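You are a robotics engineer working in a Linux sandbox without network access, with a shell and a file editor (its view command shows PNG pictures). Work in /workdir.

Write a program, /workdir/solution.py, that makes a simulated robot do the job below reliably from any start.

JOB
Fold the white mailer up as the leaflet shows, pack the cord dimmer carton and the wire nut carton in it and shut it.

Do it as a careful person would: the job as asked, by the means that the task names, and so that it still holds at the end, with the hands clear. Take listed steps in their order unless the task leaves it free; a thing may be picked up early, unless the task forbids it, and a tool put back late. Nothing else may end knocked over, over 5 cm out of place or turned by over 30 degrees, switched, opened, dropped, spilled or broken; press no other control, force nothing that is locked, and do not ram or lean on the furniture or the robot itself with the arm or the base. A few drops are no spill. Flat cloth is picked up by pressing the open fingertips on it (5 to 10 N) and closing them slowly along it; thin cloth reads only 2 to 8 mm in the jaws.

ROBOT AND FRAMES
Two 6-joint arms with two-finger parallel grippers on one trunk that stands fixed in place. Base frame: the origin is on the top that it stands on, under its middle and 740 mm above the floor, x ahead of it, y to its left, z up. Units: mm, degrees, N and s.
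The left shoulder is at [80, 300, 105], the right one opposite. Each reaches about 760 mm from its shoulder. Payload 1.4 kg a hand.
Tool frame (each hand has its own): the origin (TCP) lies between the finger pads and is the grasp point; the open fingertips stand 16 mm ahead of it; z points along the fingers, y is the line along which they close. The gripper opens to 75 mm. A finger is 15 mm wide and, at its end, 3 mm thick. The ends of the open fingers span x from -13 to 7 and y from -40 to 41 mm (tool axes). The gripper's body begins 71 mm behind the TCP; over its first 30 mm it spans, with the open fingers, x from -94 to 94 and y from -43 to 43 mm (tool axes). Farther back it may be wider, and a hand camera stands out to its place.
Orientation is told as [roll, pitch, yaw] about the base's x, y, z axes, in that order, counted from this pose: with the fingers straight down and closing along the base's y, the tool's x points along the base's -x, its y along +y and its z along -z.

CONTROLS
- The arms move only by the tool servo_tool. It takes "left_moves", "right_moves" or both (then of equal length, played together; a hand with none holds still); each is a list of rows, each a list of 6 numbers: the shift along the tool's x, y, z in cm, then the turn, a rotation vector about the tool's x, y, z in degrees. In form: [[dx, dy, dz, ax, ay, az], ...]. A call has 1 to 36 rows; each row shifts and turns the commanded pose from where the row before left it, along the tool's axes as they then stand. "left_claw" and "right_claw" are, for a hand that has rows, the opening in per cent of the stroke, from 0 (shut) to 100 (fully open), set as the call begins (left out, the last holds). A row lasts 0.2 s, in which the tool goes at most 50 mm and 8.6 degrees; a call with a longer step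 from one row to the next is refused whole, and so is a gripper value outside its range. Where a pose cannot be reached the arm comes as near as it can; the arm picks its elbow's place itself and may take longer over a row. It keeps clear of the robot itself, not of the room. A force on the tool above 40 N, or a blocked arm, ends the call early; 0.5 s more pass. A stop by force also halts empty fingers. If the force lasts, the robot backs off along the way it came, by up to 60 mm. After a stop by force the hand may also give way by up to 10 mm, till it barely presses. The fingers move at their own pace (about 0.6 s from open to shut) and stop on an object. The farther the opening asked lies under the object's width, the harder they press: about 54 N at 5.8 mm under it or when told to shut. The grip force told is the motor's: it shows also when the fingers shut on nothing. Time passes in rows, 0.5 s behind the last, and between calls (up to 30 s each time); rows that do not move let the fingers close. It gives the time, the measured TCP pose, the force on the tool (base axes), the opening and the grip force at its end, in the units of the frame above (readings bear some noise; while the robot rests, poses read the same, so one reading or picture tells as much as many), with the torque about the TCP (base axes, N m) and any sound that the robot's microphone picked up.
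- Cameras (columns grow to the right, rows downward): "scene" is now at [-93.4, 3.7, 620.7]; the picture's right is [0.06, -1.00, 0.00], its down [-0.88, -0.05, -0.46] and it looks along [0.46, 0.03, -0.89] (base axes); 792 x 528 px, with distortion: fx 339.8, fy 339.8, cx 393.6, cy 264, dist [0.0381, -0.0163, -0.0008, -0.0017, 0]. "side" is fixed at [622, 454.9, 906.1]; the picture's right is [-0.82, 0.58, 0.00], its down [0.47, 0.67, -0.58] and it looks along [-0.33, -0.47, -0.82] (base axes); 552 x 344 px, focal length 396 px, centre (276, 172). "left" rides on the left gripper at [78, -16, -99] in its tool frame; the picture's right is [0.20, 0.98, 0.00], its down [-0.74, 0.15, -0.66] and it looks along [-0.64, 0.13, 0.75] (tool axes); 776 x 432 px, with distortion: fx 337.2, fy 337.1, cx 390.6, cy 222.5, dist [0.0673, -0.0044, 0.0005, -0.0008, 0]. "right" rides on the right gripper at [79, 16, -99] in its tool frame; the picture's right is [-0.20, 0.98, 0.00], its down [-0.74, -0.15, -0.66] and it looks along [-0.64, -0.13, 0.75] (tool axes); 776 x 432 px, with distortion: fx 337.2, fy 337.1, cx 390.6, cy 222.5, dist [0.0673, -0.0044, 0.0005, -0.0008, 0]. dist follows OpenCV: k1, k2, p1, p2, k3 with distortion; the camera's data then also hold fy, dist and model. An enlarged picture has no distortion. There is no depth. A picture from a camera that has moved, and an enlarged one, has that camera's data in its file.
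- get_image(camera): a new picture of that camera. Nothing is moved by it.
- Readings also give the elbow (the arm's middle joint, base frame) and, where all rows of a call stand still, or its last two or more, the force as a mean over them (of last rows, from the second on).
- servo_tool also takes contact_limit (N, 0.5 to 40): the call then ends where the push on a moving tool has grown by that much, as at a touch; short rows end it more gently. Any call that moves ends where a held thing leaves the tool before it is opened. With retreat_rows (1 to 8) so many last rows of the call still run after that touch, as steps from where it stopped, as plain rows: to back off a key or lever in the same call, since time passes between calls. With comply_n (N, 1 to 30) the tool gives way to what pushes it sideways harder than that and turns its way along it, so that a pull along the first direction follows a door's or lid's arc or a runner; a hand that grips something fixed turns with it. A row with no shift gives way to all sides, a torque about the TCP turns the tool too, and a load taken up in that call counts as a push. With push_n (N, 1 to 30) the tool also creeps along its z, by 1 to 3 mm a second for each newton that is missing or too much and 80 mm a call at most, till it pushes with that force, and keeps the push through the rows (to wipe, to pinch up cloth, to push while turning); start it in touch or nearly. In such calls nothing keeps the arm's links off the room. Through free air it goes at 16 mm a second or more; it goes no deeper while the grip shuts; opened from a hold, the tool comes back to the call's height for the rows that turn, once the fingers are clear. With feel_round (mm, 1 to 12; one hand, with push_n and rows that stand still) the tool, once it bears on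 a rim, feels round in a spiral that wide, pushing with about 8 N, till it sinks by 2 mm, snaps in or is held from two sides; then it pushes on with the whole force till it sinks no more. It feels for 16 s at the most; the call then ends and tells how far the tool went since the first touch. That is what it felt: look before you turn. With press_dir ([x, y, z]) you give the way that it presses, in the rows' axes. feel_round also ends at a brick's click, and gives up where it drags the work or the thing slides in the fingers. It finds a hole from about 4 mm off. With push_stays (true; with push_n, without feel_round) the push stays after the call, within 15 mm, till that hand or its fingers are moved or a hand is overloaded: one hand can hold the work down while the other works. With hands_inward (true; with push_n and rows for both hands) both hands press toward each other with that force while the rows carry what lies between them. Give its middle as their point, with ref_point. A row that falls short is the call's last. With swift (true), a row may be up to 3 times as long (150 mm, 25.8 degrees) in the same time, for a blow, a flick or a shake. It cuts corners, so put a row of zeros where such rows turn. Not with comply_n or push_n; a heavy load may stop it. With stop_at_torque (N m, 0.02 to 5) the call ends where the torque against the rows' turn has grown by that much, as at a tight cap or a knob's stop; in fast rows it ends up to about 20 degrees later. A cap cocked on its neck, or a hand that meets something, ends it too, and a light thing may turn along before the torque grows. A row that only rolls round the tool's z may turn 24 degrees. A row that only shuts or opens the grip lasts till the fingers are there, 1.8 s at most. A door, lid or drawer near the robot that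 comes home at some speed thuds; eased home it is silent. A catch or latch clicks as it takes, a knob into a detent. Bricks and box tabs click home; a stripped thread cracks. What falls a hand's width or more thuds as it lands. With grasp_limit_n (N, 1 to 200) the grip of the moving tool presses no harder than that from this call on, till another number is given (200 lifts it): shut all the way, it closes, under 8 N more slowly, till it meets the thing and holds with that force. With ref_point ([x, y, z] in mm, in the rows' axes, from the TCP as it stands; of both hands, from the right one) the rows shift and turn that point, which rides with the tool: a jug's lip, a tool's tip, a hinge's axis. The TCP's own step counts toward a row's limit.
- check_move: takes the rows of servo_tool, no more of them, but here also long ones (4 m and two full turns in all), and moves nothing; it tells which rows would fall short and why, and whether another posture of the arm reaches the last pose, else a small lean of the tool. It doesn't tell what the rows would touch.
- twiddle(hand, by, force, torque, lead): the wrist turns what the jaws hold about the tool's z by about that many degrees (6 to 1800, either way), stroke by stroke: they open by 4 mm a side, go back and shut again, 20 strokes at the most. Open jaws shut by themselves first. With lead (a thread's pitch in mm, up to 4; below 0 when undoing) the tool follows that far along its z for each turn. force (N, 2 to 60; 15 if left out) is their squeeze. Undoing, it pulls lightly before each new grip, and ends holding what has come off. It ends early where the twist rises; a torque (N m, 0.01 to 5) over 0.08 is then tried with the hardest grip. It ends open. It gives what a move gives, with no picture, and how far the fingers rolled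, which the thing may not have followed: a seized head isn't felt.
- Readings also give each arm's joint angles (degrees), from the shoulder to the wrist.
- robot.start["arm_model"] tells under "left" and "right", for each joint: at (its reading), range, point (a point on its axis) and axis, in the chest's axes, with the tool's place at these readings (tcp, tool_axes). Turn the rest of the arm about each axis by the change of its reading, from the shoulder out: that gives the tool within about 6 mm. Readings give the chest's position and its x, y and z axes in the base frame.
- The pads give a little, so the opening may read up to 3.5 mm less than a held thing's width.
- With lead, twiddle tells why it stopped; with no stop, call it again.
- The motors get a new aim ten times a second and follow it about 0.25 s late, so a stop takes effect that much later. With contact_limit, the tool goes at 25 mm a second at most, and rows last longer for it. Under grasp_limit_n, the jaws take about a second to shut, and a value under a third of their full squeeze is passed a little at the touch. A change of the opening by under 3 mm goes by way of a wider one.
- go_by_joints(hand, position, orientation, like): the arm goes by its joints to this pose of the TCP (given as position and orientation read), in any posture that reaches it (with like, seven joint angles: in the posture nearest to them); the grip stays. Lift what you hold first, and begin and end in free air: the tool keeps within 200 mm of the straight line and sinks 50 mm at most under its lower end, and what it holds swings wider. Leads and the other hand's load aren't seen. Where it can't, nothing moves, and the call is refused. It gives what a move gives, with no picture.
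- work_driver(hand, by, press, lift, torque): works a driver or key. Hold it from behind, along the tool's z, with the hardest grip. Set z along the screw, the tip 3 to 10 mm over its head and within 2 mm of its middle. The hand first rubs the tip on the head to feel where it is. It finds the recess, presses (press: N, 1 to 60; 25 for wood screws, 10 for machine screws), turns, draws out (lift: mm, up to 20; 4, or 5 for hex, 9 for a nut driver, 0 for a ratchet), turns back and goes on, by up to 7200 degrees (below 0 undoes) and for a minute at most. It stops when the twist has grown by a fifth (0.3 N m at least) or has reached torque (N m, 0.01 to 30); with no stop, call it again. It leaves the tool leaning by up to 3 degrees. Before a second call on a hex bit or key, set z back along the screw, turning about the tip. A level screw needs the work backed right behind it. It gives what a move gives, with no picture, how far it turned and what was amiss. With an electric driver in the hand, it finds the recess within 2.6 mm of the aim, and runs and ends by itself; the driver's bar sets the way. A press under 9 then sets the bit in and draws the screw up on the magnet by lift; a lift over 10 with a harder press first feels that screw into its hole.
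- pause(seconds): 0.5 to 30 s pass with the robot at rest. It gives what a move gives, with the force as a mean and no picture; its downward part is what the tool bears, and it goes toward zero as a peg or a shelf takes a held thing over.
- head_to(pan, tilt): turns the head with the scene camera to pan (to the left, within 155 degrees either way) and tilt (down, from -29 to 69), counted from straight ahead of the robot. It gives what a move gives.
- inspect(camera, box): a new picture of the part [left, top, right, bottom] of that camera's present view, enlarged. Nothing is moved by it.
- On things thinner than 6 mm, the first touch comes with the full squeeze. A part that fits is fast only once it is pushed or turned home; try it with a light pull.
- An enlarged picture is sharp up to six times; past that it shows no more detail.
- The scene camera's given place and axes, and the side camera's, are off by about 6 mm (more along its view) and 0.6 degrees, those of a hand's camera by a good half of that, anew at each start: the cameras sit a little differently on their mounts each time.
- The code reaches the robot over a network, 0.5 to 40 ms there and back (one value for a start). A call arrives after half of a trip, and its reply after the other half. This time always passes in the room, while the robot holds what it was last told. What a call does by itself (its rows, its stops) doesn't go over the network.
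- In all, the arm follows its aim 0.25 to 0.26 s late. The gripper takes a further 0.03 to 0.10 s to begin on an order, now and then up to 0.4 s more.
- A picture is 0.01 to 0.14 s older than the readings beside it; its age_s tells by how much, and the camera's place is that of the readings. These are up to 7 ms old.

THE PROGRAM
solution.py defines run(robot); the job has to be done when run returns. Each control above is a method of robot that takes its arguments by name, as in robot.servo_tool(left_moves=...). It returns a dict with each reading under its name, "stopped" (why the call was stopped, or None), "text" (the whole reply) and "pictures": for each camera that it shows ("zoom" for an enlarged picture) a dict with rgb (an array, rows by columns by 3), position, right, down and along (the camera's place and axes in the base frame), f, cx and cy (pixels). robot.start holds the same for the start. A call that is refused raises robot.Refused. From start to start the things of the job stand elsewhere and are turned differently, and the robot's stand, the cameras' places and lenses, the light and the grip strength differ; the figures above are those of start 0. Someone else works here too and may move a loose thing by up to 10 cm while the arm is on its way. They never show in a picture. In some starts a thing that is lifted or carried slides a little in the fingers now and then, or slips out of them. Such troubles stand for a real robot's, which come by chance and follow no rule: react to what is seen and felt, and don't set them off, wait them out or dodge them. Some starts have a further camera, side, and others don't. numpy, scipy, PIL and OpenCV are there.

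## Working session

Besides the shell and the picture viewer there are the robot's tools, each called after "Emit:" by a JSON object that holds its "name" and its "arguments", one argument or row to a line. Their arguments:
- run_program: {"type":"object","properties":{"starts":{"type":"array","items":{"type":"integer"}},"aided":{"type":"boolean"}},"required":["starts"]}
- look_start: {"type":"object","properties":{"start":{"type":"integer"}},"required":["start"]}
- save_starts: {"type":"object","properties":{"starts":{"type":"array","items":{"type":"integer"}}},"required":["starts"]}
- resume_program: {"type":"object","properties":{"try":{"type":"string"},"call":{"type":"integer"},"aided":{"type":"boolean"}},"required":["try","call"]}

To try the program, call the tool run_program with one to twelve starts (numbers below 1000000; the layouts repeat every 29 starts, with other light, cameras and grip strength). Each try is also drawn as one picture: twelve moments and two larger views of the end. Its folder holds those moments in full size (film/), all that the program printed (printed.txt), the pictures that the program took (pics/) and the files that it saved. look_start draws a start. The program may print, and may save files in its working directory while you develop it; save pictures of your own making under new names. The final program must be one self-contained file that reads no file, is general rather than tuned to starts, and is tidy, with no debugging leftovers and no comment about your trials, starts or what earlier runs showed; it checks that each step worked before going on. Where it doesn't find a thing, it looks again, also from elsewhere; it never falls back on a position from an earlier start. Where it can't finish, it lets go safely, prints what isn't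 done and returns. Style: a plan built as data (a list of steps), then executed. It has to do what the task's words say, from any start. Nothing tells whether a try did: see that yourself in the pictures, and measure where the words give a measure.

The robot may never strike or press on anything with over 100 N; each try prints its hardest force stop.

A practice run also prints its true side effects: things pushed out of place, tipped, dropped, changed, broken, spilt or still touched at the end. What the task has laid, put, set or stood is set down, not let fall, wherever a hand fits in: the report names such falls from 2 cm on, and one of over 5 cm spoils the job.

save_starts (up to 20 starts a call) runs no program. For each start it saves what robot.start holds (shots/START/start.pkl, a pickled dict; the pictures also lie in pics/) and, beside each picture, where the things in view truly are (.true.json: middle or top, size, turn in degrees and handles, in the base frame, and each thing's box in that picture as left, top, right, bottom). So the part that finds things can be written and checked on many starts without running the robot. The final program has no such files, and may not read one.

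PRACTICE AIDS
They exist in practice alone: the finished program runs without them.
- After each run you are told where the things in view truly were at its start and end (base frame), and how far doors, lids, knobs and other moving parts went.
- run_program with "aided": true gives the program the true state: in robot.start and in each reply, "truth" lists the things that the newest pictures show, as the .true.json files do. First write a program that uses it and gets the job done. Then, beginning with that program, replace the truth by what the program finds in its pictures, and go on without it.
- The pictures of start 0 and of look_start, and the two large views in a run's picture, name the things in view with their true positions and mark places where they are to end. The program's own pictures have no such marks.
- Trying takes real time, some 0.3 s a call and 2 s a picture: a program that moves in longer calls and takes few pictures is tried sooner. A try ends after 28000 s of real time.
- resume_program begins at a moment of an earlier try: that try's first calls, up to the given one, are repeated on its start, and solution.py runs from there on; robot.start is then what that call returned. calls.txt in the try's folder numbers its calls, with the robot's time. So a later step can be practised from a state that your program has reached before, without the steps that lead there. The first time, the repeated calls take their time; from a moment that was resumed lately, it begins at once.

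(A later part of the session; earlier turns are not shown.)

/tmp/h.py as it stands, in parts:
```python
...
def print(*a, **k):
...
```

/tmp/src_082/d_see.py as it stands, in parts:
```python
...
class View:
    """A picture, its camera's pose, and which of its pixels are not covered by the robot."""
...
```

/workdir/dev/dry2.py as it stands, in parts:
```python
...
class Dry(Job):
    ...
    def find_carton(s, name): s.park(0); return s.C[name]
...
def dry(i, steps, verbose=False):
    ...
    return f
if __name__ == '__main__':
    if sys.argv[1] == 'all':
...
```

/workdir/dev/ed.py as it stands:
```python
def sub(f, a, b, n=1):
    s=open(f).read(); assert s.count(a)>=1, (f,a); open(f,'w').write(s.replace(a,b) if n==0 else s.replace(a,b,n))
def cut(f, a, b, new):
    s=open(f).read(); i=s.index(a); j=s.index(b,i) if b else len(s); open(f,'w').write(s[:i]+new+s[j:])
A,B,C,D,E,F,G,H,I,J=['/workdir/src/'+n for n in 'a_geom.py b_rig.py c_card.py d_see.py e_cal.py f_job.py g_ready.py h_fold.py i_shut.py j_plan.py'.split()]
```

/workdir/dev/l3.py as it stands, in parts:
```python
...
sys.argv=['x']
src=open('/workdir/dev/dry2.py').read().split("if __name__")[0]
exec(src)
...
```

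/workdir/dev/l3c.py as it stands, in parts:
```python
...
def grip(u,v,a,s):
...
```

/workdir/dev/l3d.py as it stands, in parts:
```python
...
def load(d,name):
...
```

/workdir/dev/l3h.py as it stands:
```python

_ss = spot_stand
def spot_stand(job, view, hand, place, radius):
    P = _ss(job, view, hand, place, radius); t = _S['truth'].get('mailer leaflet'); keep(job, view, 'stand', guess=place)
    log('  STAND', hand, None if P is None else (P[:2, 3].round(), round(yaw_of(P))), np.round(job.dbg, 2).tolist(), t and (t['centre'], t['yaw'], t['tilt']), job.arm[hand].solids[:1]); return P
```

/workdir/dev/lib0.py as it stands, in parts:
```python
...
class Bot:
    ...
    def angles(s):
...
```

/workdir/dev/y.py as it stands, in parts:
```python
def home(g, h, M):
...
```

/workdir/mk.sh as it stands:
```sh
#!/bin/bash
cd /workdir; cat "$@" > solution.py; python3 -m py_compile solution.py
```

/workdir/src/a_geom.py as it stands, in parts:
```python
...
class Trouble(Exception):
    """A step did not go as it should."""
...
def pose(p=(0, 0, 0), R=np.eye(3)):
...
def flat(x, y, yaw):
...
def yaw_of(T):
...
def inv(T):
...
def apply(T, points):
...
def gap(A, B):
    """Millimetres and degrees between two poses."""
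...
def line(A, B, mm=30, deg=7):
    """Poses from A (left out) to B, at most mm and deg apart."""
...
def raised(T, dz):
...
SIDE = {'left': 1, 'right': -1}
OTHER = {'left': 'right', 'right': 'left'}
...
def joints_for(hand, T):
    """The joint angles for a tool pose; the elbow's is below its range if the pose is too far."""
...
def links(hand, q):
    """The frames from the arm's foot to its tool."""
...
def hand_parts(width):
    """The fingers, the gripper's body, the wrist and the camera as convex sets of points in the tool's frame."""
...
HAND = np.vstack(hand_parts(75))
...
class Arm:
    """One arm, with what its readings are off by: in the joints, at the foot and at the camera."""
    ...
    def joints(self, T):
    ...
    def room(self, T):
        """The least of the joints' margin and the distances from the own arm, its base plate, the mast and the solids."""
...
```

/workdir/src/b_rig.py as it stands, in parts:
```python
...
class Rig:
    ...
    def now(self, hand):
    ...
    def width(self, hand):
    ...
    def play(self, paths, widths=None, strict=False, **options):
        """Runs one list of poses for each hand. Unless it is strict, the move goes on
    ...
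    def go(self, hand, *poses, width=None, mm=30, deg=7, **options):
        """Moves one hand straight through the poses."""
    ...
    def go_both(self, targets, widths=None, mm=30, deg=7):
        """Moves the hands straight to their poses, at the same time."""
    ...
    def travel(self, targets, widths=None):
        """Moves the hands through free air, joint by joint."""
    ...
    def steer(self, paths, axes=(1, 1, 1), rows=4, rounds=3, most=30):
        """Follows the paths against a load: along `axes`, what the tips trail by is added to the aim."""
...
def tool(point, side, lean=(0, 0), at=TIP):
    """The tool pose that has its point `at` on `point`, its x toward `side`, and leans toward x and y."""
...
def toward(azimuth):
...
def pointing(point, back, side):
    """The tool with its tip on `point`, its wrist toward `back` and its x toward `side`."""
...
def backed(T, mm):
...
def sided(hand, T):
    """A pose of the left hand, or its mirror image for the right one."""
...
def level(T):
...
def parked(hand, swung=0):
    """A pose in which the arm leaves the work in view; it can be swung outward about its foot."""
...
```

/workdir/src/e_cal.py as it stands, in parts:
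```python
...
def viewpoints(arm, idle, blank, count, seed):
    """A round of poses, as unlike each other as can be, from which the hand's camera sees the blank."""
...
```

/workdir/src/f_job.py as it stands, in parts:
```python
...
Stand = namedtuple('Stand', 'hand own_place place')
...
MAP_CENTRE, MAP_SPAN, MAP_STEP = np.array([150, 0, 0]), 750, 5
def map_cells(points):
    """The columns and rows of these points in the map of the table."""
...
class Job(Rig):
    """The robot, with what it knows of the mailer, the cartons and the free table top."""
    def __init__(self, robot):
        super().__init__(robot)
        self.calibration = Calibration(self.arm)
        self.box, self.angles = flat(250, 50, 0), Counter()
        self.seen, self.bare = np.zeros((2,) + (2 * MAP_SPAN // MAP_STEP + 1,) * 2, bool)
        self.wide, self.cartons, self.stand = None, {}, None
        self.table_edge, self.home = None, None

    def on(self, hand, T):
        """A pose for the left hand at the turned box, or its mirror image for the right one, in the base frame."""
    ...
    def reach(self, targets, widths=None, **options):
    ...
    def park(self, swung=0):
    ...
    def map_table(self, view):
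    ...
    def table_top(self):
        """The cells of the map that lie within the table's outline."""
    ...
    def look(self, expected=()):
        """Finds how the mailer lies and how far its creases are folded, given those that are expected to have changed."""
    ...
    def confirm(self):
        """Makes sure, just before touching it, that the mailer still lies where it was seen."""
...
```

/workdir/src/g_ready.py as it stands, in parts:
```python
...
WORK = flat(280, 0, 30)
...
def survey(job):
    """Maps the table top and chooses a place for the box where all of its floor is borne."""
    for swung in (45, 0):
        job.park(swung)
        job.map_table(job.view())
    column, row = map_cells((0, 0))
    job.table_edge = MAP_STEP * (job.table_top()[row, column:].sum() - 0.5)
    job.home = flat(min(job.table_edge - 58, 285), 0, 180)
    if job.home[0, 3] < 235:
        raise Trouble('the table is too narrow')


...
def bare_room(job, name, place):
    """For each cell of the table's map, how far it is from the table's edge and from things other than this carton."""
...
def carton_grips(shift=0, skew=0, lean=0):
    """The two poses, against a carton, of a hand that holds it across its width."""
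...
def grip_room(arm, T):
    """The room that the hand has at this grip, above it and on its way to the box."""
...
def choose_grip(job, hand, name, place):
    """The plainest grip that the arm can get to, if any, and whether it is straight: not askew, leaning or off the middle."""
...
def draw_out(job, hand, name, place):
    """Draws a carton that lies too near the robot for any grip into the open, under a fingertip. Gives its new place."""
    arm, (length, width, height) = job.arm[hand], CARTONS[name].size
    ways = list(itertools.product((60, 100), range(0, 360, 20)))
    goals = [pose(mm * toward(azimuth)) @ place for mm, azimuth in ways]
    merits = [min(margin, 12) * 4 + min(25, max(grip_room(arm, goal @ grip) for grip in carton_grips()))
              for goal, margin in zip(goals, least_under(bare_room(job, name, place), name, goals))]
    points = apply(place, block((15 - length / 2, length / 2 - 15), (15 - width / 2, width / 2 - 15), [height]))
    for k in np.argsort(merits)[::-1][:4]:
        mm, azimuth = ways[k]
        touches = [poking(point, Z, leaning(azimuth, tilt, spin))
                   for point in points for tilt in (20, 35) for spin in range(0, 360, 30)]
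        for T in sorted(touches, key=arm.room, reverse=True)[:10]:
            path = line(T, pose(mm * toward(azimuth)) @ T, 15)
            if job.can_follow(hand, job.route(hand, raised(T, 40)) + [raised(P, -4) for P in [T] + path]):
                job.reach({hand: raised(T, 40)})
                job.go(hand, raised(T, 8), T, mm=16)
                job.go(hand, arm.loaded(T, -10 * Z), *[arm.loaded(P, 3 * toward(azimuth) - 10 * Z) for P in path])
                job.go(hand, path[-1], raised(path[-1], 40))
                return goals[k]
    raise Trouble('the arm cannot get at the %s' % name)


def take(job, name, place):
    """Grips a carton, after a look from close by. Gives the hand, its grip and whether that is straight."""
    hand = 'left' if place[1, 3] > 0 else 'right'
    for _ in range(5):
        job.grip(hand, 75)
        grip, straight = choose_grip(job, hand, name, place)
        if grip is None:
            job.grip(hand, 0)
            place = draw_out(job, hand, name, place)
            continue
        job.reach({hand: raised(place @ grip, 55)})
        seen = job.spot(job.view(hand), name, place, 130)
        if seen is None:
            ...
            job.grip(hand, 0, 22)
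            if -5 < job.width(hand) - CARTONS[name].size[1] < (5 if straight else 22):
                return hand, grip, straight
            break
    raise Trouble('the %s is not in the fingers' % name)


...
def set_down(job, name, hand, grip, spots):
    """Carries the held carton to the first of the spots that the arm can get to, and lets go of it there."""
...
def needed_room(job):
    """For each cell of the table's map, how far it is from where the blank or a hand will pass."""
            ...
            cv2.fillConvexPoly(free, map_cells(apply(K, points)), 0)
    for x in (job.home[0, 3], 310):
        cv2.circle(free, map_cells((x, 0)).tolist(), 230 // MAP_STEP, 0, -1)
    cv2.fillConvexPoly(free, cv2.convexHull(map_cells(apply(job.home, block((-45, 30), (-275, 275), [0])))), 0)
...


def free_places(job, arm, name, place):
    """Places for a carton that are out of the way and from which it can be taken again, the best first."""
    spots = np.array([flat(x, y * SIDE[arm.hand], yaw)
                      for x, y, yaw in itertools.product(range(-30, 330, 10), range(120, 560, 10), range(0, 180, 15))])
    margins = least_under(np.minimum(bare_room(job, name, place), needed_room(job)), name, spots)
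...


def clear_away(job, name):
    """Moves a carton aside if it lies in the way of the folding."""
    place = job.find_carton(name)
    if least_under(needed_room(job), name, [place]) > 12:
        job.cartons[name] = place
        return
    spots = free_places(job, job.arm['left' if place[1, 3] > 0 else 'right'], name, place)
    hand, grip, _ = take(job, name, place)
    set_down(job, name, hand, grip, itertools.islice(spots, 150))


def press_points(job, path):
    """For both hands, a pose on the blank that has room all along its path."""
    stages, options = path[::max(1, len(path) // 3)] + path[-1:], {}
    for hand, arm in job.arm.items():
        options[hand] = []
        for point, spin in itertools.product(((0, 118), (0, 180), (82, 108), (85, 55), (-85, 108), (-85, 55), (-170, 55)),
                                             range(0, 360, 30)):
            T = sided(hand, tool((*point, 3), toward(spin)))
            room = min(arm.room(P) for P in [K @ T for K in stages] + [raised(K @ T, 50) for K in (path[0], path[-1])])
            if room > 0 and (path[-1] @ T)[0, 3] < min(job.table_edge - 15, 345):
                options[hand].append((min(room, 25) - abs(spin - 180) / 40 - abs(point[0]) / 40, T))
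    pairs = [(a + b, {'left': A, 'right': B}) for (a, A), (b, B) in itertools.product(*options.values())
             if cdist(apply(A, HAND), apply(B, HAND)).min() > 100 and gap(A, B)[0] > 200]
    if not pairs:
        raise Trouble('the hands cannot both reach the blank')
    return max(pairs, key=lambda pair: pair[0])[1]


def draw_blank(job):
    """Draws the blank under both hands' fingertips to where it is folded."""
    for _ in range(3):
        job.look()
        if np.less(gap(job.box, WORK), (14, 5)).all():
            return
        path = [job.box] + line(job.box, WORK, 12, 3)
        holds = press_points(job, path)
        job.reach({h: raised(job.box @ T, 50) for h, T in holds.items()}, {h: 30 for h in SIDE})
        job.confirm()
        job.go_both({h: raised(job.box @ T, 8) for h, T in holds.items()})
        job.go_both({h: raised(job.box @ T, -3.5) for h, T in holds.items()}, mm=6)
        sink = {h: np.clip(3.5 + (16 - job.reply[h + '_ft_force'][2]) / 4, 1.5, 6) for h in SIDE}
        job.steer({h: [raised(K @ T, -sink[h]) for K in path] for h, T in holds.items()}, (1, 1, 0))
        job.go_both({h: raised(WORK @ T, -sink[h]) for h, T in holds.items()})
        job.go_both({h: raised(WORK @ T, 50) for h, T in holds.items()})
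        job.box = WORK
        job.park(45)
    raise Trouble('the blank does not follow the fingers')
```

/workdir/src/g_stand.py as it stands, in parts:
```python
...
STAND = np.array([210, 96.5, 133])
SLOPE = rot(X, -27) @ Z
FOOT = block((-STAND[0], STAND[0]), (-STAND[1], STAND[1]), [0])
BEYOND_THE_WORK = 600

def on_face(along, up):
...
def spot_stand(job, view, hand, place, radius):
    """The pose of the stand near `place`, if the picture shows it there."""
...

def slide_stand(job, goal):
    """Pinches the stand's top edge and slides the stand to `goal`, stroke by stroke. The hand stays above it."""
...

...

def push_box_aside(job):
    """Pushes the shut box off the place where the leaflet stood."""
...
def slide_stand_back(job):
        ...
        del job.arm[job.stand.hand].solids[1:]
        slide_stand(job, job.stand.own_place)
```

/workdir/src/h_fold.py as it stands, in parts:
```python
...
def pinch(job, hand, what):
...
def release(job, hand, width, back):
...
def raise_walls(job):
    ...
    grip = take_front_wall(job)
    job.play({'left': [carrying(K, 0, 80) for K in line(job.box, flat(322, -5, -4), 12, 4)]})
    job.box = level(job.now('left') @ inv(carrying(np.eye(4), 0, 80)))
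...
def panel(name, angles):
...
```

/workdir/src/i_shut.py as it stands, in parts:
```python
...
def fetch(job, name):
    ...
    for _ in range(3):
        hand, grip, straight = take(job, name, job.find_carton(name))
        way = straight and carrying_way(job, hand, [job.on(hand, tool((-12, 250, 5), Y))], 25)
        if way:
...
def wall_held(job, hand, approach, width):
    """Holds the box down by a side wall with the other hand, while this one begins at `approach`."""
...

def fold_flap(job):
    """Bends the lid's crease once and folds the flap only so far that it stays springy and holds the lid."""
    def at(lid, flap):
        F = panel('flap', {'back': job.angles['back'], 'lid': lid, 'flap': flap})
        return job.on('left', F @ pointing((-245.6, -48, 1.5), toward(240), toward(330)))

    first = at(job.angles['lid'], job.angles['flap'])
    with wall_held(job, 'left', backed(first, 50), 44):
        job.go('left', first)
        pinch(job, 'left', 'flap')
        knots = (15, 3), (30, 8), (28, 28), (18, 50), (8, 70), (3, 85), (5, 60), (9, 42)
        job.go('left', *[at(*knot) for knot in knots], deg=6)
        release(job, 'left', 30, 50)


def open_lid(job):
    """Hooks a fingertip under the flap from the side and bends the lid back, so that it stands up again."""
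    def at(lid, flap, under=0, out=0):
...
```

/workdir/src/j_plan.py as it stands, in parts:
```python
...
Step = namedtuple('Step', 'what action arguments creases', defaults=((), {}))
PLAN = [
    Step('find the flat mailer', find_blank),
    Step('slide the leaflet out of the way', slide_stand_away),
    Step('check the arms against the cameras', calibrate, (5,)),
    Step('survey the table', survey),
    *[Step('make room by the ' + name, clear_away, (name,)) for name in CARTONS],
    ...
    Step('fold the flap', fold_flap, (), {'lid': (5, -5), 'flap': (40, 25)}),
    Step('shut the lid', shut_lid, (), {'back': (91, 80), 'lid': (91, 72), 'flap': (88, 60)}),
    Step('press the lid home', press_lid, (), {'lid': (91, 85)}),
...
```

```bash
cd /workdir && cat > /tmp/e2.py <<'E'
exec(open('/workdir/dev/ed.py').read())
S='/workdir/src/g_stand.py'
cut(S,"def slide_stand(job","def push_box_aside",'''def slide_stand(job, goal, tolerance):
    """Pinches the stand's top edge and slides the stand to `goal`, stroke by stroke. The hand stays above it."""
    def has_room(T):
        return min(arm.room(T), arm.room(backed(T, 80)), backed(T, 80)[0, 3] - 270) > 4

    hand = job.stand.hand
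    arm = job.arm[hand]
    for _ in range(5):
        place = spot_stand(job, job.view(), hand, job.stand.place, 120)
        if place is None:
            raise Trouble('the leaflet is not seen')
        job.stand = job.stand._replace(place=place)
        if np.less(gap(place, goal), (tolerance, 8)).all():
            return
        path = [place] + line(place, goal, 15, 2)
        grips = [pointing(point, SLOPE - X, -SLOPE) for point in on_face((-40, -165), [262])]
        stroke = max((list(itertools.takewhile(has_room, (sided(hand, K @ grip) for K in path))) for grip in grips), key=len)
        if len(stroke) < 2:
            break
        above, arm.hemmed_in = backed(stroke[0], 80), True
        job.travel({hand: pose((0, job.goal(hand)[1, 3] - above[1, 3], 0)) @ above}, {hand: 75})
        job.go(hand, above, stroke[0], mm=20)
        try:
            job.grip(hand, 0)
            if job.width(hand) > 0.5:
                job.play({hand: stroke}, strict=True)
        finally:
            job.stand = job.stand._replace(place=level(sided(hand, job.now(hand) @ inv(stroke[0])) @ place))
            job.grip(hand, 75)
            job.go(hand, backed(job.goal(hand), 80), mm=20)
    raise Trouble('the leaflet cannot be slid to its place')


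def slide_stand_away(job):
    """If the leaflet stands before an arm, slides it away along the wall behind it, which the arm then keeps off."""
    view = job.view()
    for hand, arm in job.arm.items():
        place = None if job.stand else spot_stand(job, view, hand, flat(420, 240, 0), 200)
        if place is not None:
            job.stand, job.aside = Stand(hand, place, place), flat(0, -SIDE[hand] * 30, 0)
            job.map_table(view)
            wall = MAP_STEP * np.nonzero(job.table_top()[::SIDE[hand]].any(1))[0].max() - MAP_SPAN
            arm.solids, arm.hemmed_in = [((0, SIDE[hand] * (wall + 500), 0), (2000, 500, 2000))], True
    if job.stand:
        hand = job.stand.hand
        slide_stand(job, flat(BEYOND_THE_WORK + STAND[0], apply(job.stand.own_place, FOOT)[:, 1].max() - STAND[1], 0), 42)
        job.arm[hand].solids.append((sided(hand, job.stand.place)[:3, 3] + STAND[2] * Z, STAND))
        job.arm[hand].hemmed_in = False


''')
sub(S,"BEYOND_THE_WORK = 600","BEYOND_THE_WORK = 610")
sub(S,"        slide_stand(job, job.stand.own_place)","        slide_stand(job, job.stand.own_place, 20)")
sub(F,"        self.table_edge, self.home = None, None","        self.table_edge, self.home, self.aside = None, None, np.eye(4)")
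sub(G,"job.home = flat(min(","job.home = job.aside @ flat(min(")
sub(G,"""    for x in (job.home[0, 3], 310):
        cv2.circle(free, map_cells((x, 0)).tolist(), 230 // MAP_STEP, 0, -1)""","""    for middle in (job.home[:2, 3], (310, 0)):
        cv2.circle(free, map_cells(middle).tolist(), 230 // MAP_STEP, 0, -1)""")
sub(H,"line(job.box, flat(322, -5, -4), 12, 4)","line(job.box, job.aside @ flat(322, -5, -4), 12, 4)")
cut(I,"def fold_flap(job)","def open_lid",'''def fold_flap(job):
    """Bends the lid's crease once and folds the flap only so far that it stays springy and holds the lid."""
    def at(lid, flap):
        F = panel('flap', {'back': job.angles['back'], 'lid': lid, 'flap': flap})
        return job.on(hand, F @ pointing((-245.6, -48, 1.5), toward(240), toward(330)))

    hand = 'right' if job.arm['left'].solids else 'left'
    first = at(job.angles['lid'], job.angles['flap'])
    with wall_held(job, hand, backed(first, 50), 44):
        job.go(hand, first)
        pinch(job, hand, 'flap')
        knots = (15, 3), (30, 8), (28, 28), (18, 50), (8, 70), (3, 85), (5, 60), (9, 42)
        job.go(hand, *[at(*knot) for knot in knots], deg=6)
        release(job, hand, 30, 50)


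''')
cut(G,"def draw_blank(job)",None,'''def draw_blank(job):
    """Draws the blank under both hands' fingertips to where it is folded; in stages, if it has to turn far."""
    for _ in range(2 + len(line(job.box, WORK, 400, 100))):
        job.look()
        if np.less(gap(job.box, WORK), (14, 5)).all():
            return
        goal = line(job.box, WORK, 400, 100)[0]
        path = [job.box] + line(job.box, goal, 12, 3)
        holds = press_points(job, path)
        job.reach({h: raised(job.box @ T, 50) for h, T in holds.items()}, {h: 30 for h in SIDE})
        job.confirm()
        job.go_both({h: raised(job.box @ T, 8) for h, T in holds.items()})
        job.go_both({h: raised(job.box @ T, -3.5) for h, T in holds.items()}, mm=6)
        sink = {h: np.clip(3.5 + (16 - job.reply[h + '_ft_force'][2]) / 4, 1.5, 6) for h in SIDE}
        job.steer({h: [raised(K @ T, -sink[h]) for K in path] for h, T in holds.items()}, (1, 1, 0))
        job.go_both({h: raised(goal @ T, -sink[h]) for h, T in holds.items()})
        job.go_both({h: raised(goal @ T, 50) for h, T in holds.items()})
        job.box = goal
        job.park(45)
    raise Trouble('the blank does not follow the fingers')
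''')
E
python3 /tmp/e2.py
cat > dev/l3k.py <<'E'
exec(open('/workdir/dev/L.py').read())
arms={h:Arm(h) for h in SIDE}; arms['left'].solids=[((0,940,0),(2000,500,2000)),((790,205,133),STAND)]
B=flat(398,-248,-94)
for h in SIDE:
    c=time.time(); V=viewpoints(arms[h],arms[OTHER[h]],B,7,1); print(h,len(V),[T[:3,3].round().tolist() for T in V],time.time()-c)
    V=viewpoints(arms[h],arms[OTHER[h]],WORK,10,2); print(h,len(V),max(links(h,arms[h].joints(T))[2][1,3] for T in V))
for a,b in ((B,line(B,WORK,400,100)[0]),(line(B,WORK,400,100)[0],WORK)):
    path=[a]+line(a,b,12,3); stages=path[::max(1,len(path)//3)]+path[-1:]
    for h,arm in arms.items():
        for point in ((0, 118), (0, 180), (82, 108), (85, 55), (-85, 108), (-85, 55), (-170, 55),(-240,40),(-240,0),(-170,0),(-170,105)):
            r=[]
            for spin in range(0,360,30):
                T=sided(h,tool((*point,3),toward(spin))); r.append(min(arm.room(P) for P in [K @ T for K in stages] + [raised(K @ T, 50) for K in (path[0], path[-1])]))
            print(h,point,(a@T)[:2,3].round(),(b@T)[:2,3].round(),np.round(r).astype(int))
E
python3 dev/l3k.py
```

```text
left 7 [[241.0, -46.0, 112.0], [255.0, -173.0, 84.0], [368.0, -227.0, 83.0], [275.0, -1.0, 120.0], [446.0, -16.0, 117.0], [368.0, -208.0, 101.0], [470.0, -68.0, 116.0]] 2.0505340099334717
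left 10 368.2355934259498
right 7 [[333.0, -282.0, 94.0], [483.0, -178.0, 113.0], [360.0, -395.0, 74.0], [230.0, -122.0, 73.0], [196.0, -121.0, 94.0], [345.0, -266.0, 98.0], [454.0, -127.0, 69.0]] 2.4849748611450195
right 10 -162.8233231319373
left (0, 118) [ 516. -255.] [401. -23.] [-102 -102 -102 -102 -102 -102 -102 -102 -102 -102 -102 -102]
left (0, 180) [ 578. -260.] [434.  30.] [-102 -102 -102 -102 -102 -102 -102 -102 -102 -102 -102 -102]
left (82, 108) [ 501. -337.] [465. -75.] [-102 -102 -102 -102 -102 -102 -102 -102 -102 -102 -102 -102]
left (85, 55) [ 447. -336.] [ 440. -122.] [-102 -102 -102 -102 -102 -102 -102 -102 -102 -102 -102 -102]
left (-85, 108) [ 512. -170.] [324.  14.] [-102 -102 -102 -102 -102 -102 -102 -102 -102 -102 -102 -102]
left (-85, 55) [ 459. -166.] [296. -31.] [-102 -102 -102 -102 -102 -102 -102 -102 -102 -102 -102 -102]
left (-170, 55) [465. -81.] [224.  14.] [-102 -102 -102 -102 -102 -102 -102 -102 -102 -102 -102 -102]
left (-240, 40) [455. -11.] [156.  38.] [ -61  -61  -57  -25   -1 -102 -102 -102 -102 -102 -102 -102]
left (-240, 0) [415.  -8.] [135.   4.] [ -52  -57  -54  -21    9    2 -102 -102 -102 -102  -43  -46]
left (-170, 0) [410. -78.] [194. -33.] [ -54  -52  -48  -15 -102 -102 -102 -102 -102 -102 -102 -102]
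left (-170, 105) [515. -85.] [250.  56.] [-102 -102 -102 -102 -102 -102 -102 -102 -102 -102 -102 -102]
right (0, 118) [ 280. -239.] [ 275. -224.] [ -1  25  25  25  25  25  20 -13 -49 -61 -51 -36]
right (0, 180) [ 218. -235.] [ 243. -277.] [-12   9 -13 -12 -14  -6  17 -18 -57 -61 -59 -50]
right (82, 108) [ 284. -321.] [ 350. -259.] [-16  17  25  24  23  23  24  11 -23 -60 -54 -50]
right (85, 55) [ 337. -328.] [ 381. -216.] [ -9  22  23  21  20  20  21   9 -24 -60 -61 -43]
right (-85, 108) [ 296. -155.] [ 209. -171.] [ 23  24  24  22  22  25   1 -33 -56 -58 -45  -9]
right (-85, 55) [ 349. -158.] [ 237. -126.] [ 23  22  21  22  23  24   5 -27 -62 -59 -42  -7]
right (-170, 55) [355. -74.] [165. -81.] [ 17  16  16  17  19  21  -8 -41 -61 -54 -18  15]
right (-240, 40) [374.  -5.] [113. -31.] [-15  -8   3   7  11  -5 -15 -48 -61 -38 -21  -9]
right (-240, 0) [414.  -8.] [134.   3.] [  -9 -102 -102   -8    3    9  -11  -44  -59  -41   -7    4]
right (-170, 0) [409. -78.] [194. -34.] [ 11   8   8   9  13  16  -3 -36 -58 -56 -21  11]
right (-170, 105) [305. -70.] [ 138. -123.] [ 21  20  19  20  23  19 -13 -47 -55 -52 -14  19]
left (0, 118) [401. -23.] [220. 102.] [ -49  -17    8    0 -102 -102 -102 -102  -16  -51  -56  -60]
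left (0, 180) [434.  30.] [189. 156.] [ -58  -25    7    5   -4 -102 -102 -102   -9  -46  -47  -55]
left (82, 108) [465. -75.] [296. 135.] [-102 -102 -102 -102 -102 -102 -102 -102 -102 -102 -102 -102]
left (85, 55) [ 440. -122.] [325.  90.] [-102 -102 -102 -102 -102 -102 -102 -102 -102 -102 -102 -102]
left (-85, 108) [324.  14.] [151.  51.] [-45 -11  20  17  14  13  13  -3 -38 -50 -50 -49]
left (-85, 55) [296. -31.] [178.   5.] [-37  -4  17  14  11   9  10  -3 -37 -53 -48 -54]
left (-170, 55) [224.  14.] [104. -37.] [-30 -10  19  18 -14 -14  -1 -19 -53 -60 -61 -60]
left (-240, 40) [156.  38.] [ 51. -85.] [-32 -37 -25 -37 -39 -26 -31 -31 -61 -51 -47 -53]
left (-240, 0) [135.   4.] [  71. -120.] [-23 -42 -10  -2 -30 -31 -23 -27 -60 -52 -45 -46]
left (-170, 0) [194. -33.] [132. -85.] [-21  11  12  13  15  17  15 -17 -50 -60 -58 -55]
left (-170, 105) [250.  56.] [79.  6.] [-46 -25 -10  -6 -19 -23 -26 -22 -57 -59 -55 -50]
right (0, 118) [ 275. -224.] [ 338. -103.] [-56 -22  11  22  21  20  19  20  18 -15 -51 -56]
right (0, 180) [ 243. -277.] [ 370. -157.] [-56 -33   0  23  10  11  19  20  21   1 -35 -52]
right (82, 108) [ 350. -259.] [405. -53.] [-56 -22   9  13   9   6   5   7  11  -5 -39 -60]
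right (85, 55) [ 381. -216.] [381.  -6.] [-48 -15  14  10   5   1   1   5   9 -13 -47 -56]
right (-85, 108) [ 209. -171.] [ 260. -137.] [-51 -15  17  22  22  25  24  23  -4 -40 -50 -61]
right (-85, 55) [ 237. -126.] [233. -91.] [-38  -4  25  25  25  24  24  22 -10 -46 -61 -50]
right (-170, 55) [165. -81.] [ 160. -133.] [-25  10  23  25  24  22  25   1 -33 -54 -57 -61]
right (-240, 40) [113. -31.] [  92. -156.] [-33 -15 -42 -13 -27 -27 -21 -19 -51 -53 -44 -37]
right (-240, 0) [134.   3.] [  72. -121.] [-26 -43 -21 -41 -12  -8 -23 -31 -48 -55 -57 -42]
right (-170, 0) [194. -34.] [132. -86.] [-12  10   4  10  23  24  25   1 -33 -56 -58 -48]
right (-170, 105) [ 138. -123.] [ 185. -177.] [-42  -5  11 -12 -21 -21   0   2 -34 -52 -42 -42]
```

```bash
cd /workdir && cat > /tmp/e3.py <<'E'
exec(open('/workdir/dev/ed.py').read())
cut(G,"def press_points(job",None,'''def press_points(job, path):
    """For both hands, a pose on the blank that has room all along its path; None if there is no such pair."""
    stages, options = path[::max(1, len(path) // 3)] + path[-1:], {}
    points = (0, 118), (0, 180), (82, 108), (85, 55), (-85, 108), (-85, 55), (-170, 55), (-245, -30)
    for hand, arm in job.arm.items():
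        options[hand] = []
        for point, spin in itertools.product(points, range(0, 360, 30)):
            T = sided(hand, tool((*point, 3), toward(spin)))
            room = min(arm.room(P) for P in [K @ T for K in stages] + [raised(K @ T, 50) for K in (path[0], path[-1])])
            if room > 0 and (path[-1] @ T)[0, 3] < min(job.table_edge - 15, 345):
                options[hand].append((min(room, 25) - abs(spin - 180) / 40 - abs(point[0]) / 40, T))
    pairs = [(a + b, {'left': A, 'right': B}) for (a, A), (b, B) in itertools.product(*options.values())
             if cdist(apply(A, HAND), apply(B, HAND)).min() > 100 and gap(A, B)[0] > 200]
    return max(pairs, key=lambda pair: pair[0], default=(0, None))[1]


def draw_blank(job):
    """Draws the blank under both hands' fingertips to where it is folded; by stages, if they cannot follow it all the way."""
    for _ in range(4):
        job.look()
        if np.less(gap(job.box, WORK), (14, 5)).all():
            return
        way = [job.box] + line(job.box, WORK, 12, 3)
        for stages in (1, 2, 3):
            path = way[:len(way) // stages + 1]
            holds = press_points(job, path)
            if holds:
                break
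        else:
            raise Trouble('the hands cannot both reach the blank')
        job.reach({h: raised(job.box @ T, 50) for h, T in holds.items()}, {h: 30 for h in SIDE})
        job.confirm()
        job.go_both({h: raised(job.box @ T, 8) for h, T in holds.items()})
        job.go_both({h: raised(job.box @ T, -3.5) for h, T in holds.items()}, mm=6)
        sink = {h: np.clip(3.5 + (16 - job.reply[h + '_ft_force'][2]) / 4, 1.5, 6) for h in SIDE}
        job.steer({h: [raised(K @ T, -sink[h]) for K in path] for h, T in holds.items()}, (1, 1, 0))
        job.box = path[-1]
        job.go_both({h: raised(job.box @ T, -sink[h]) for h, T in holds.items()})
        job.go_both({h: raised(job.box @ T, 50) for h, T in holds.items()})
        job.park(45)
    raise Trouble('the blank does not follow the fingers')
''')
sub(G,"""    merits = [min(margin, 12) * 4 + min(25, max(grip_room(arm, goal @ grip) for grip in carton_grips()))
""","""    merits = [min(margin, 12) * 4 + min(25, max(grip_room(arm, goal @ grip) for grip in carton_grips()))
              - max(np.linalg.norm(goal[:3, 3] - arm.foot) - 480, 0) / 2
""")
sub(G,"Draws a carton that lies too near the robot for any grip into the open,","Draws a carton that lies too near or too far for any grip into the open,")
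sub(G,"itertools.product(range(-30, 330, 10), range(120, 560, 10)","itertools.product(range(-30, 530, 10), range(120, 560, 10)")
E
python3 /tmp/e3.py
cat > dev/dry5.py <<'E'
import sys; sys.argv=['x']; exec(open('/workdir/dev/dry2.py').read().split("if __name__")[0])
DY=float(os.environ.get('DY',-30))
def setup(j):
    j.stand=Stand('left',flat(431,191,13),flat(795,205,0)); j.aside=flat(0,DY,0)
    j.arm['left'].solids=[((0,940,0),(2000,500,2000)),((795,205,133),STAND)]
    d=pickle.load(open(sorted(glob.glob('/workdir/runs/092_start32/views/*_stand.pkl'))[5],'rb'))
    Job.map_table(j,View(d['picture'],d['reply']))
    j.robot.T['left']=parked('left'); j.aim['left']=parked('left')
_pp=press_points
def press_points(job,path):
    h=_pp(job,path); print('   press',path[-1][:2,3].round(),round(yaw_of(path[-1])),h and {k:(T[:2,3].round(),round(yaw_of(T))) for k,T in h.items()}); return h
_do=draw_out
def draw_out(job,hand,name,place):
    P=_do(job,hand,name,place); print('   drawn',P[:2,3].round()); job.C[name]=P; return P
names=[s.what for s in PLAN]; k=names.index('pack the cord dimmer carton'); e=names.index('shut the lid')
f=dry(3,[Step('setup',setup)]+PLAN[2:k+2+4]+[Step('x', lambda j: j.look({'lid': 5, 'flap': 40, 'back': 91}))]+PLAN[e:e+3],True)
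pickle.dump(f.track, open('/tmp/track3.pkl', 'wb'))
P={}
for h,T,w,step in f.track:
    if h=='left':
        fr=links(h,joints_for(h,T)); P.setdefault(step,[]).append((fr[2][1,3],apply(fr[3],[(-75,0,74)])[0,1],apply(T,np.vstack(hand_parts(w)))[:,1].max()))
for k,v in P.items():
    m=np.max(v,0)
    if m[0]>365 or m[1]>365 or m[2]>408: print('%-42s elbow %d motor %d hand %d'%(k,*m))
E
python3 dev/dry5.py 2>&1 | cut -c1-200
```

```text
layout 3 [ 398. -248.] -94 [array([ 732., -126.]), array([155., -43.])]
  setup                                            0 s  (cpu 0.0)
  survey the table                                 4 s  (cpu 0.1)
  make room by the cord dimmer carton              0 s  (cpu 0.0)
make room by the wire nut carton: there is no free place for the wire nut carton; trying again
make room by the wire nut carton: there is no free place for the wire nut carton; trying again
make room by the wire nut carton: there is no free place for the wire nut carton; trying again
make room by the wire nut carton: there is no free place for the wire nut carton; trying again
   FAILED make room by the wire nut carton Stuck(Trouble('there is no free place for the wire nut carton'))
```

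```bash
cd /workdir && cat > dev/l3m.py <<'E'
src=open('/workdir/dev/dry5.py').read().split("names=")[0]; exec(src)
def probe(job):
    name='wire nut carton'; place=job.C[name]; b,n=bare_room(job,name,place),needed_room(job)
    im=np.dstack([np.clip(b*6,0,255),np.clip(n*6,0,255),job.seen*60]).astype('u1')
    for hand in SIDE:
        S=list(itertools.islice(free_places(job,job.arm[hand],name,place),40)); print(hand,len(S),[(*s[:2,3].round(),round(yaw_of(s))) for s in S[:8]])
        print(choose_grip(job,hand,name,place))
        for s in S: cv2.circle(im,map_cells(s[:3,3]).tolist(),1,(0,0,255),-1)
    for x in range(0,900,100): cv2.circle(im,map_cells((x,0)).tolist(),1,(255,0,255),-1)
    cv2.imwrite('/workdir/pics/t.png',cv2.resize(im[::-1],None,fx=3,fy=3))
dry(3,[Step('setup',setup),PLAN[3],Step('p',probe)])
E
python3 dev/l3m.py 2>&1 | cut -c1-300
```

```text
layout 3 [ 398. -248.] -94 [array([ 732., -126.]), array([155., -43.])]
left 40 [(np.float64(20.0), np.float64(120.0), 150), (np.float64(30.0), np.float64(120.0), 150), (np.float64(190.0), np.float64(290.0), 120), (np.float64(210.0), np.float64(290.0), 75), (np.float64(200.0), np.float64(300.0), 120), (np.float64(210.0), np.float64(300.0), 120), (np.float64(240.0), np.f
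(array([[ 1.,  0.,  0., -1.],
       [ 0., -1.,  0.,  0.],
       [ 0.,  0., -1., 21.],
       [ 0.,  0.,  0.,  1.]]), True)
right 0 []
(array([[-1.,  0.,  0.,  1.],
       [ 0.,  1.,  0.,  0.],
       [ 0.,  0., -1., 21.],
       [ 0.,  0.,  0.,  1.]]), True)
  p                                                0 s  (cpu 8.9)
```

View /workdir/pics/t.png

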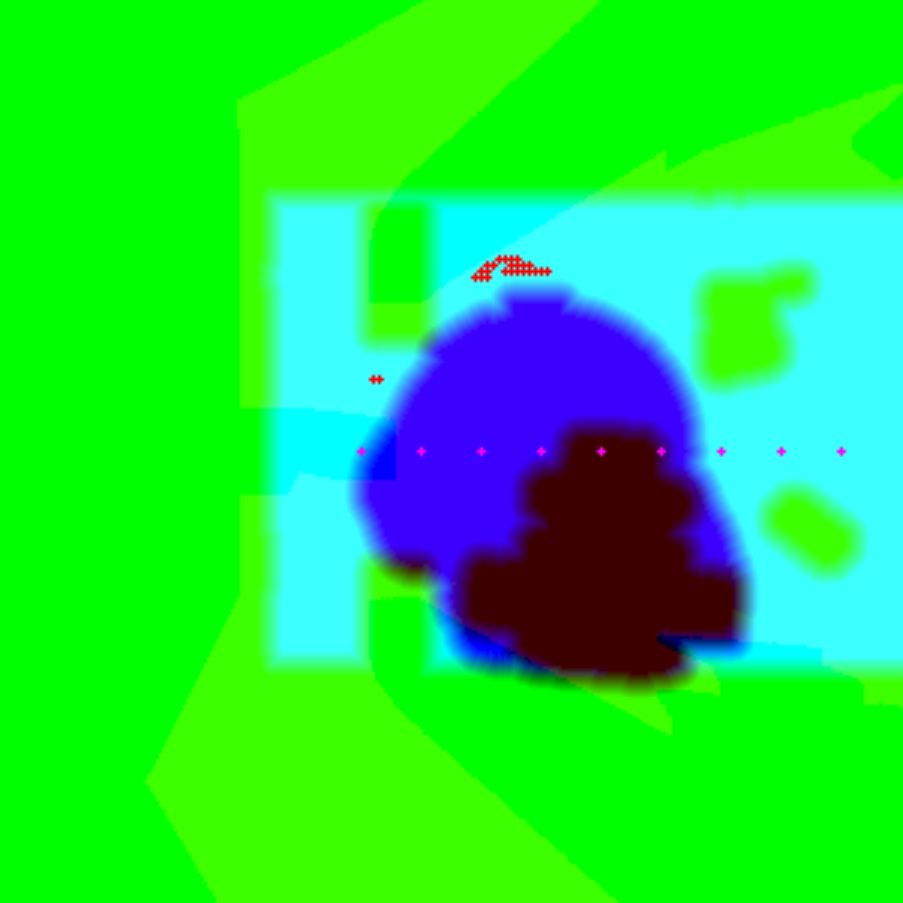

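```bash
cd /workdir && cat > /tmp/e4.py <<'E'
exec(open('/workdir/dev/ed.py').read())
sub(G,"range(-30, 530, 10)","range(-30, 330, 10)")
sub(G,'''def take(job, name, place):
    """Grips a carton, after a look from close by. Gives the hand, its grip and whether that is straight."""
    hand = 'left' if place[1, 3] > 0 else 'right'
''','''def by_nearness(place):
    return sorted(SIDE, key=lambda hand: -SIDE[hand] * place[1, 3])


def take(job, hand, name, place):
    """Grips a carton, after a look from close by. Gives the grip and whether that is straight."""
''')
sub(G,"                return hand, grip, straight\n","                return grip, straight\n")
sub(G,'''    spots = free_places(job, job.arm['left' if place[1, 3] > 0 else 'right'], name, place)
    hand, grip, _ = take(job, name, place)
    set_down(job, name, hand, grip, itertools.islice(spots, 150))
''','''    for hand in by_nearness(place):
        spots = list(itertools.islice(free_places(job, job.arm[hand], name, place), 150))
        if spots:
            grip, _ = take(job, hand, name, place)
            set_down(job, name, hand, grip, spots)
            return
    raise Trouble('there is no free place for the %s' % name)
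''')
sub(I,'''        hand, grip, straight = take(job, name, job.find_carton(name))
''','''        place = job.find_carton(name)
        hand = by_nearness(place)[0]
        grip, straight = take(job, hand, name, place)
''')
E
python3 /tmp/e4.py; sed -i 's/print(.   put., s.cur\[:4\]/print("   put", s.cur[:4]/' dev/dry2.py; python3 dev/dry5.py 2>&1 | cut -c1-220
```

```text
layout 3 [ 398. -248.] -94 [array([ 732., -126.]), array([155., -43.])]
  setup                                            0 s  (cpu 0.0)
  survey the table                                 4 s  (cpu 0.1)
  make room by the cord dimmer carton              0 s  (cpu 0.0)
   put wire [190. 289.] 120
  make room by the wire nut carton                12 s  (cpu 14.5)
   press [280.  -0.] 30 None
   press [ 339. -124.] -32 None
   press [ 359. -165.] -53 {'left': (array([-244.,  -31.]), 120), 'right': (array([  83., -108.]), -180)}
   press [280.   0.] 30 {'left': (array([-170.,   54.]), 60), 'right': (array([   0., -117.]), -120)}
  draw the blank between the hands                35 s  (cpu 2.1)
  break the crease of the front wall              16 s  (cpu 0.1)
   margin 33.8 room -10 right 3 16 [ 40. -21. 135.  54.  90.  11.] raise_walls 93
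   margin 2.3 room 2 left 7 19 [ 33.  31.  67.  86.  54. -55.] raise_walls 96
   margin 1.4 room 1 left 13 14 [ 32.  35.  59.  87.  57. -57.] raise_walls 101
  raise the front wall and the back wall          58 s  (cpu 0.3)
   margin 1.9 room 2 left 8 9 [ 23.  40.  62.  86.  53. -64.] slide_box 116
   margin 1.9 room 2 left 0 3 [ 23.  40.  62.  86.  53. -64.] slide_box 119
   margin 2.4 room 2 left 23 24 [  42.  -17.  130.   46.   80. -116.] slide_box 116
   margin 2.4 room 2 left 0 3 [  42.  -17.  130.   46.   80. -116.] slide_box 119
  turn the box round                              26 s  (cpu 0.2)
  stand the front wall upright                    26 s  (cpu 0.2)
  fold the left back ear in                       28 s  (cpu 0.2)
  fold the left front ear in                      27 s  (cpu 0.2)
  fold the right back ear in                      28 s  (cpu 0.2)
  fold the right front ear in                     27 s  (cpu 0.2)
  roll the left side wall in                      48 s  (cpu 0.3)
  roll the right side wall in                     47 s  (cpu 0.3)
   drawn [ 638. -160.]
   drawn [ 538. -160.]
   put cord [ 273. -264.] -120
   put cord [283. -29.] -90
  pack the cord dimmer carton                     51 s  (cpu 2.7)
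  pack the wire nut carton                        16 s  (cpu 0.1)
  crease the wings of the lid                     32 s  (cpu 0.2)
  fold the left wing square                       14 s  (cpu 0.2)
  fold the right wing square                      15 s  (cpu 0.3)
  fold the flap                                   18 s  (cpu 0.3)
  x                                                0 s  (cpu 0.0)
  shut the lid                                    35 s  (cpu 0.2)
  press the lid home                               0 s  (cpu 0.0)
  push the box off the place of the leaflet       10 s  (cpu 0.1)
raise the front wall and the back wall     elbow 384 motor 243 hand 406
turn the box round                         elbow 374 motor 243 hand 406
roll the left side wall in                 elbow 357 motor 367 hand 406
crease the wings of the lid                elbow 373 motor 243 hand 406
```

```bash
cd /workdir && (DY=0 python3 dev/dry5.py 2>&1 | grep -E "margin|elbow|FAIL" | cut -c1-220 > /tmp/o0 &  DY=-22 python3 dev/dry5.py 2>&1 | grep -E "margin|elbow|FAIL" | cut -c1-220 > /tmp/o1; wait); cat /tmp/o0; echo; cat /tmp/o1; nproc
```

```text
   margin 1.4 room 1 left 7 19 [ 29.  28.  71.  87.  55. -59.] raise_walls 96
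   margin 36.9 room -28 left 3 4 [ 74. -31. 138.  39.  99. -29.] raise_walls 98
   margin 42.2 room -9 left 0 14 [ 65. -28. 133.  40.  92. -35.] raise_walls 101
   margin 1.9 room 2 left 8 9 [ 23.  40.  62.  86.  53. -64.] slide_box 116
   margin 1.9 room 2 left 0 3 [ 23.  40.  62.  86.  53. -64.] slide_box 119
   margin 2.4 room 2 left 23 24 [  42.  -17.  130.   46.   80. -116.] slide_box 116
   margin 2.4 room 2 left 0 3 [  42.  -17.  130.   46.   80. -116.] slide_box 119
   margin 15.9 room -19 left 12 13 [-17.  13. 117.  72.  46. -28.] raise_side 252
   margin 23.0 room -13 left 0 2 [-16.  16. 120.  65.  46. -26.] raise_side 254
raise the front wall and the back wall     elbow 412 motor 243 hand 406
turn the box round                         elbow 374 motor 243 hand 406
roll the left side wall in                 elbow 361 motor 404 hand 426
crease the wings of the lid                elbow 371 motor 264 hand 406

   margin 34.0 room -8 right 3 16 [ 40. -20. 134.  54.  90.  11.] raise_walls 93
   margin 2.1 room 2 left 7 19 [ 32.  31.  68.  86.  54. -56.] raise_walls 96
   margin 39.6 room -7 left 3 4 [ 76. -26. 135.  37. 100. -28.] raise_walls 98
   margin 1.4 room 1 left 13 14 [ 31.  34.  60.  87.  57. -58.] raise_walls 101
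   margin 1.9 room 2 left 8 9 [ 23.  40.  62.  86.  53. -64.] slide_box 116
   margin 1.9 room 2 left 0 3 [ 23.  40.  62.  86.  53. -64.] slide_box 119
   margin 2.4 room 2 left 23 24 [  42.  -17.  130.   46.   80. -116.] slide_box 116
   margin 2.4 room 2 left 0 3 [  42.  -17.  130.   46.   80. -116.] slide_box 119
raise the front wall and the back wall     elbow 392 motor 243 hand 406
turn the box round                         elbow 374 motor 243 hand 406
roll the left side wall in                 elbow 358 motor 377 hand 406
crease the wings of the lid                elbow 373 motor 243 hand 406
2
```

```bash
cd /workdir && ./mk.sh src/*.py dev/h.py dev/l3h.py && python3 -m pyflakes solution.py 2>/dev/null | head; cat dev/sum.sh
```

```text
#!/bin/bash
# dev/sum.sh RUN : short summary of each start
for d in /workdir/runs/$1_start*; do echo "== $(basename $d) $(grep -c STEP $d/log.txt) steps"; grep -E "SAY|EXC|MOVED|stopped in|out of reach|thud" $d/log.txt | cut -c1-170 | head -${2:-12}; done
```

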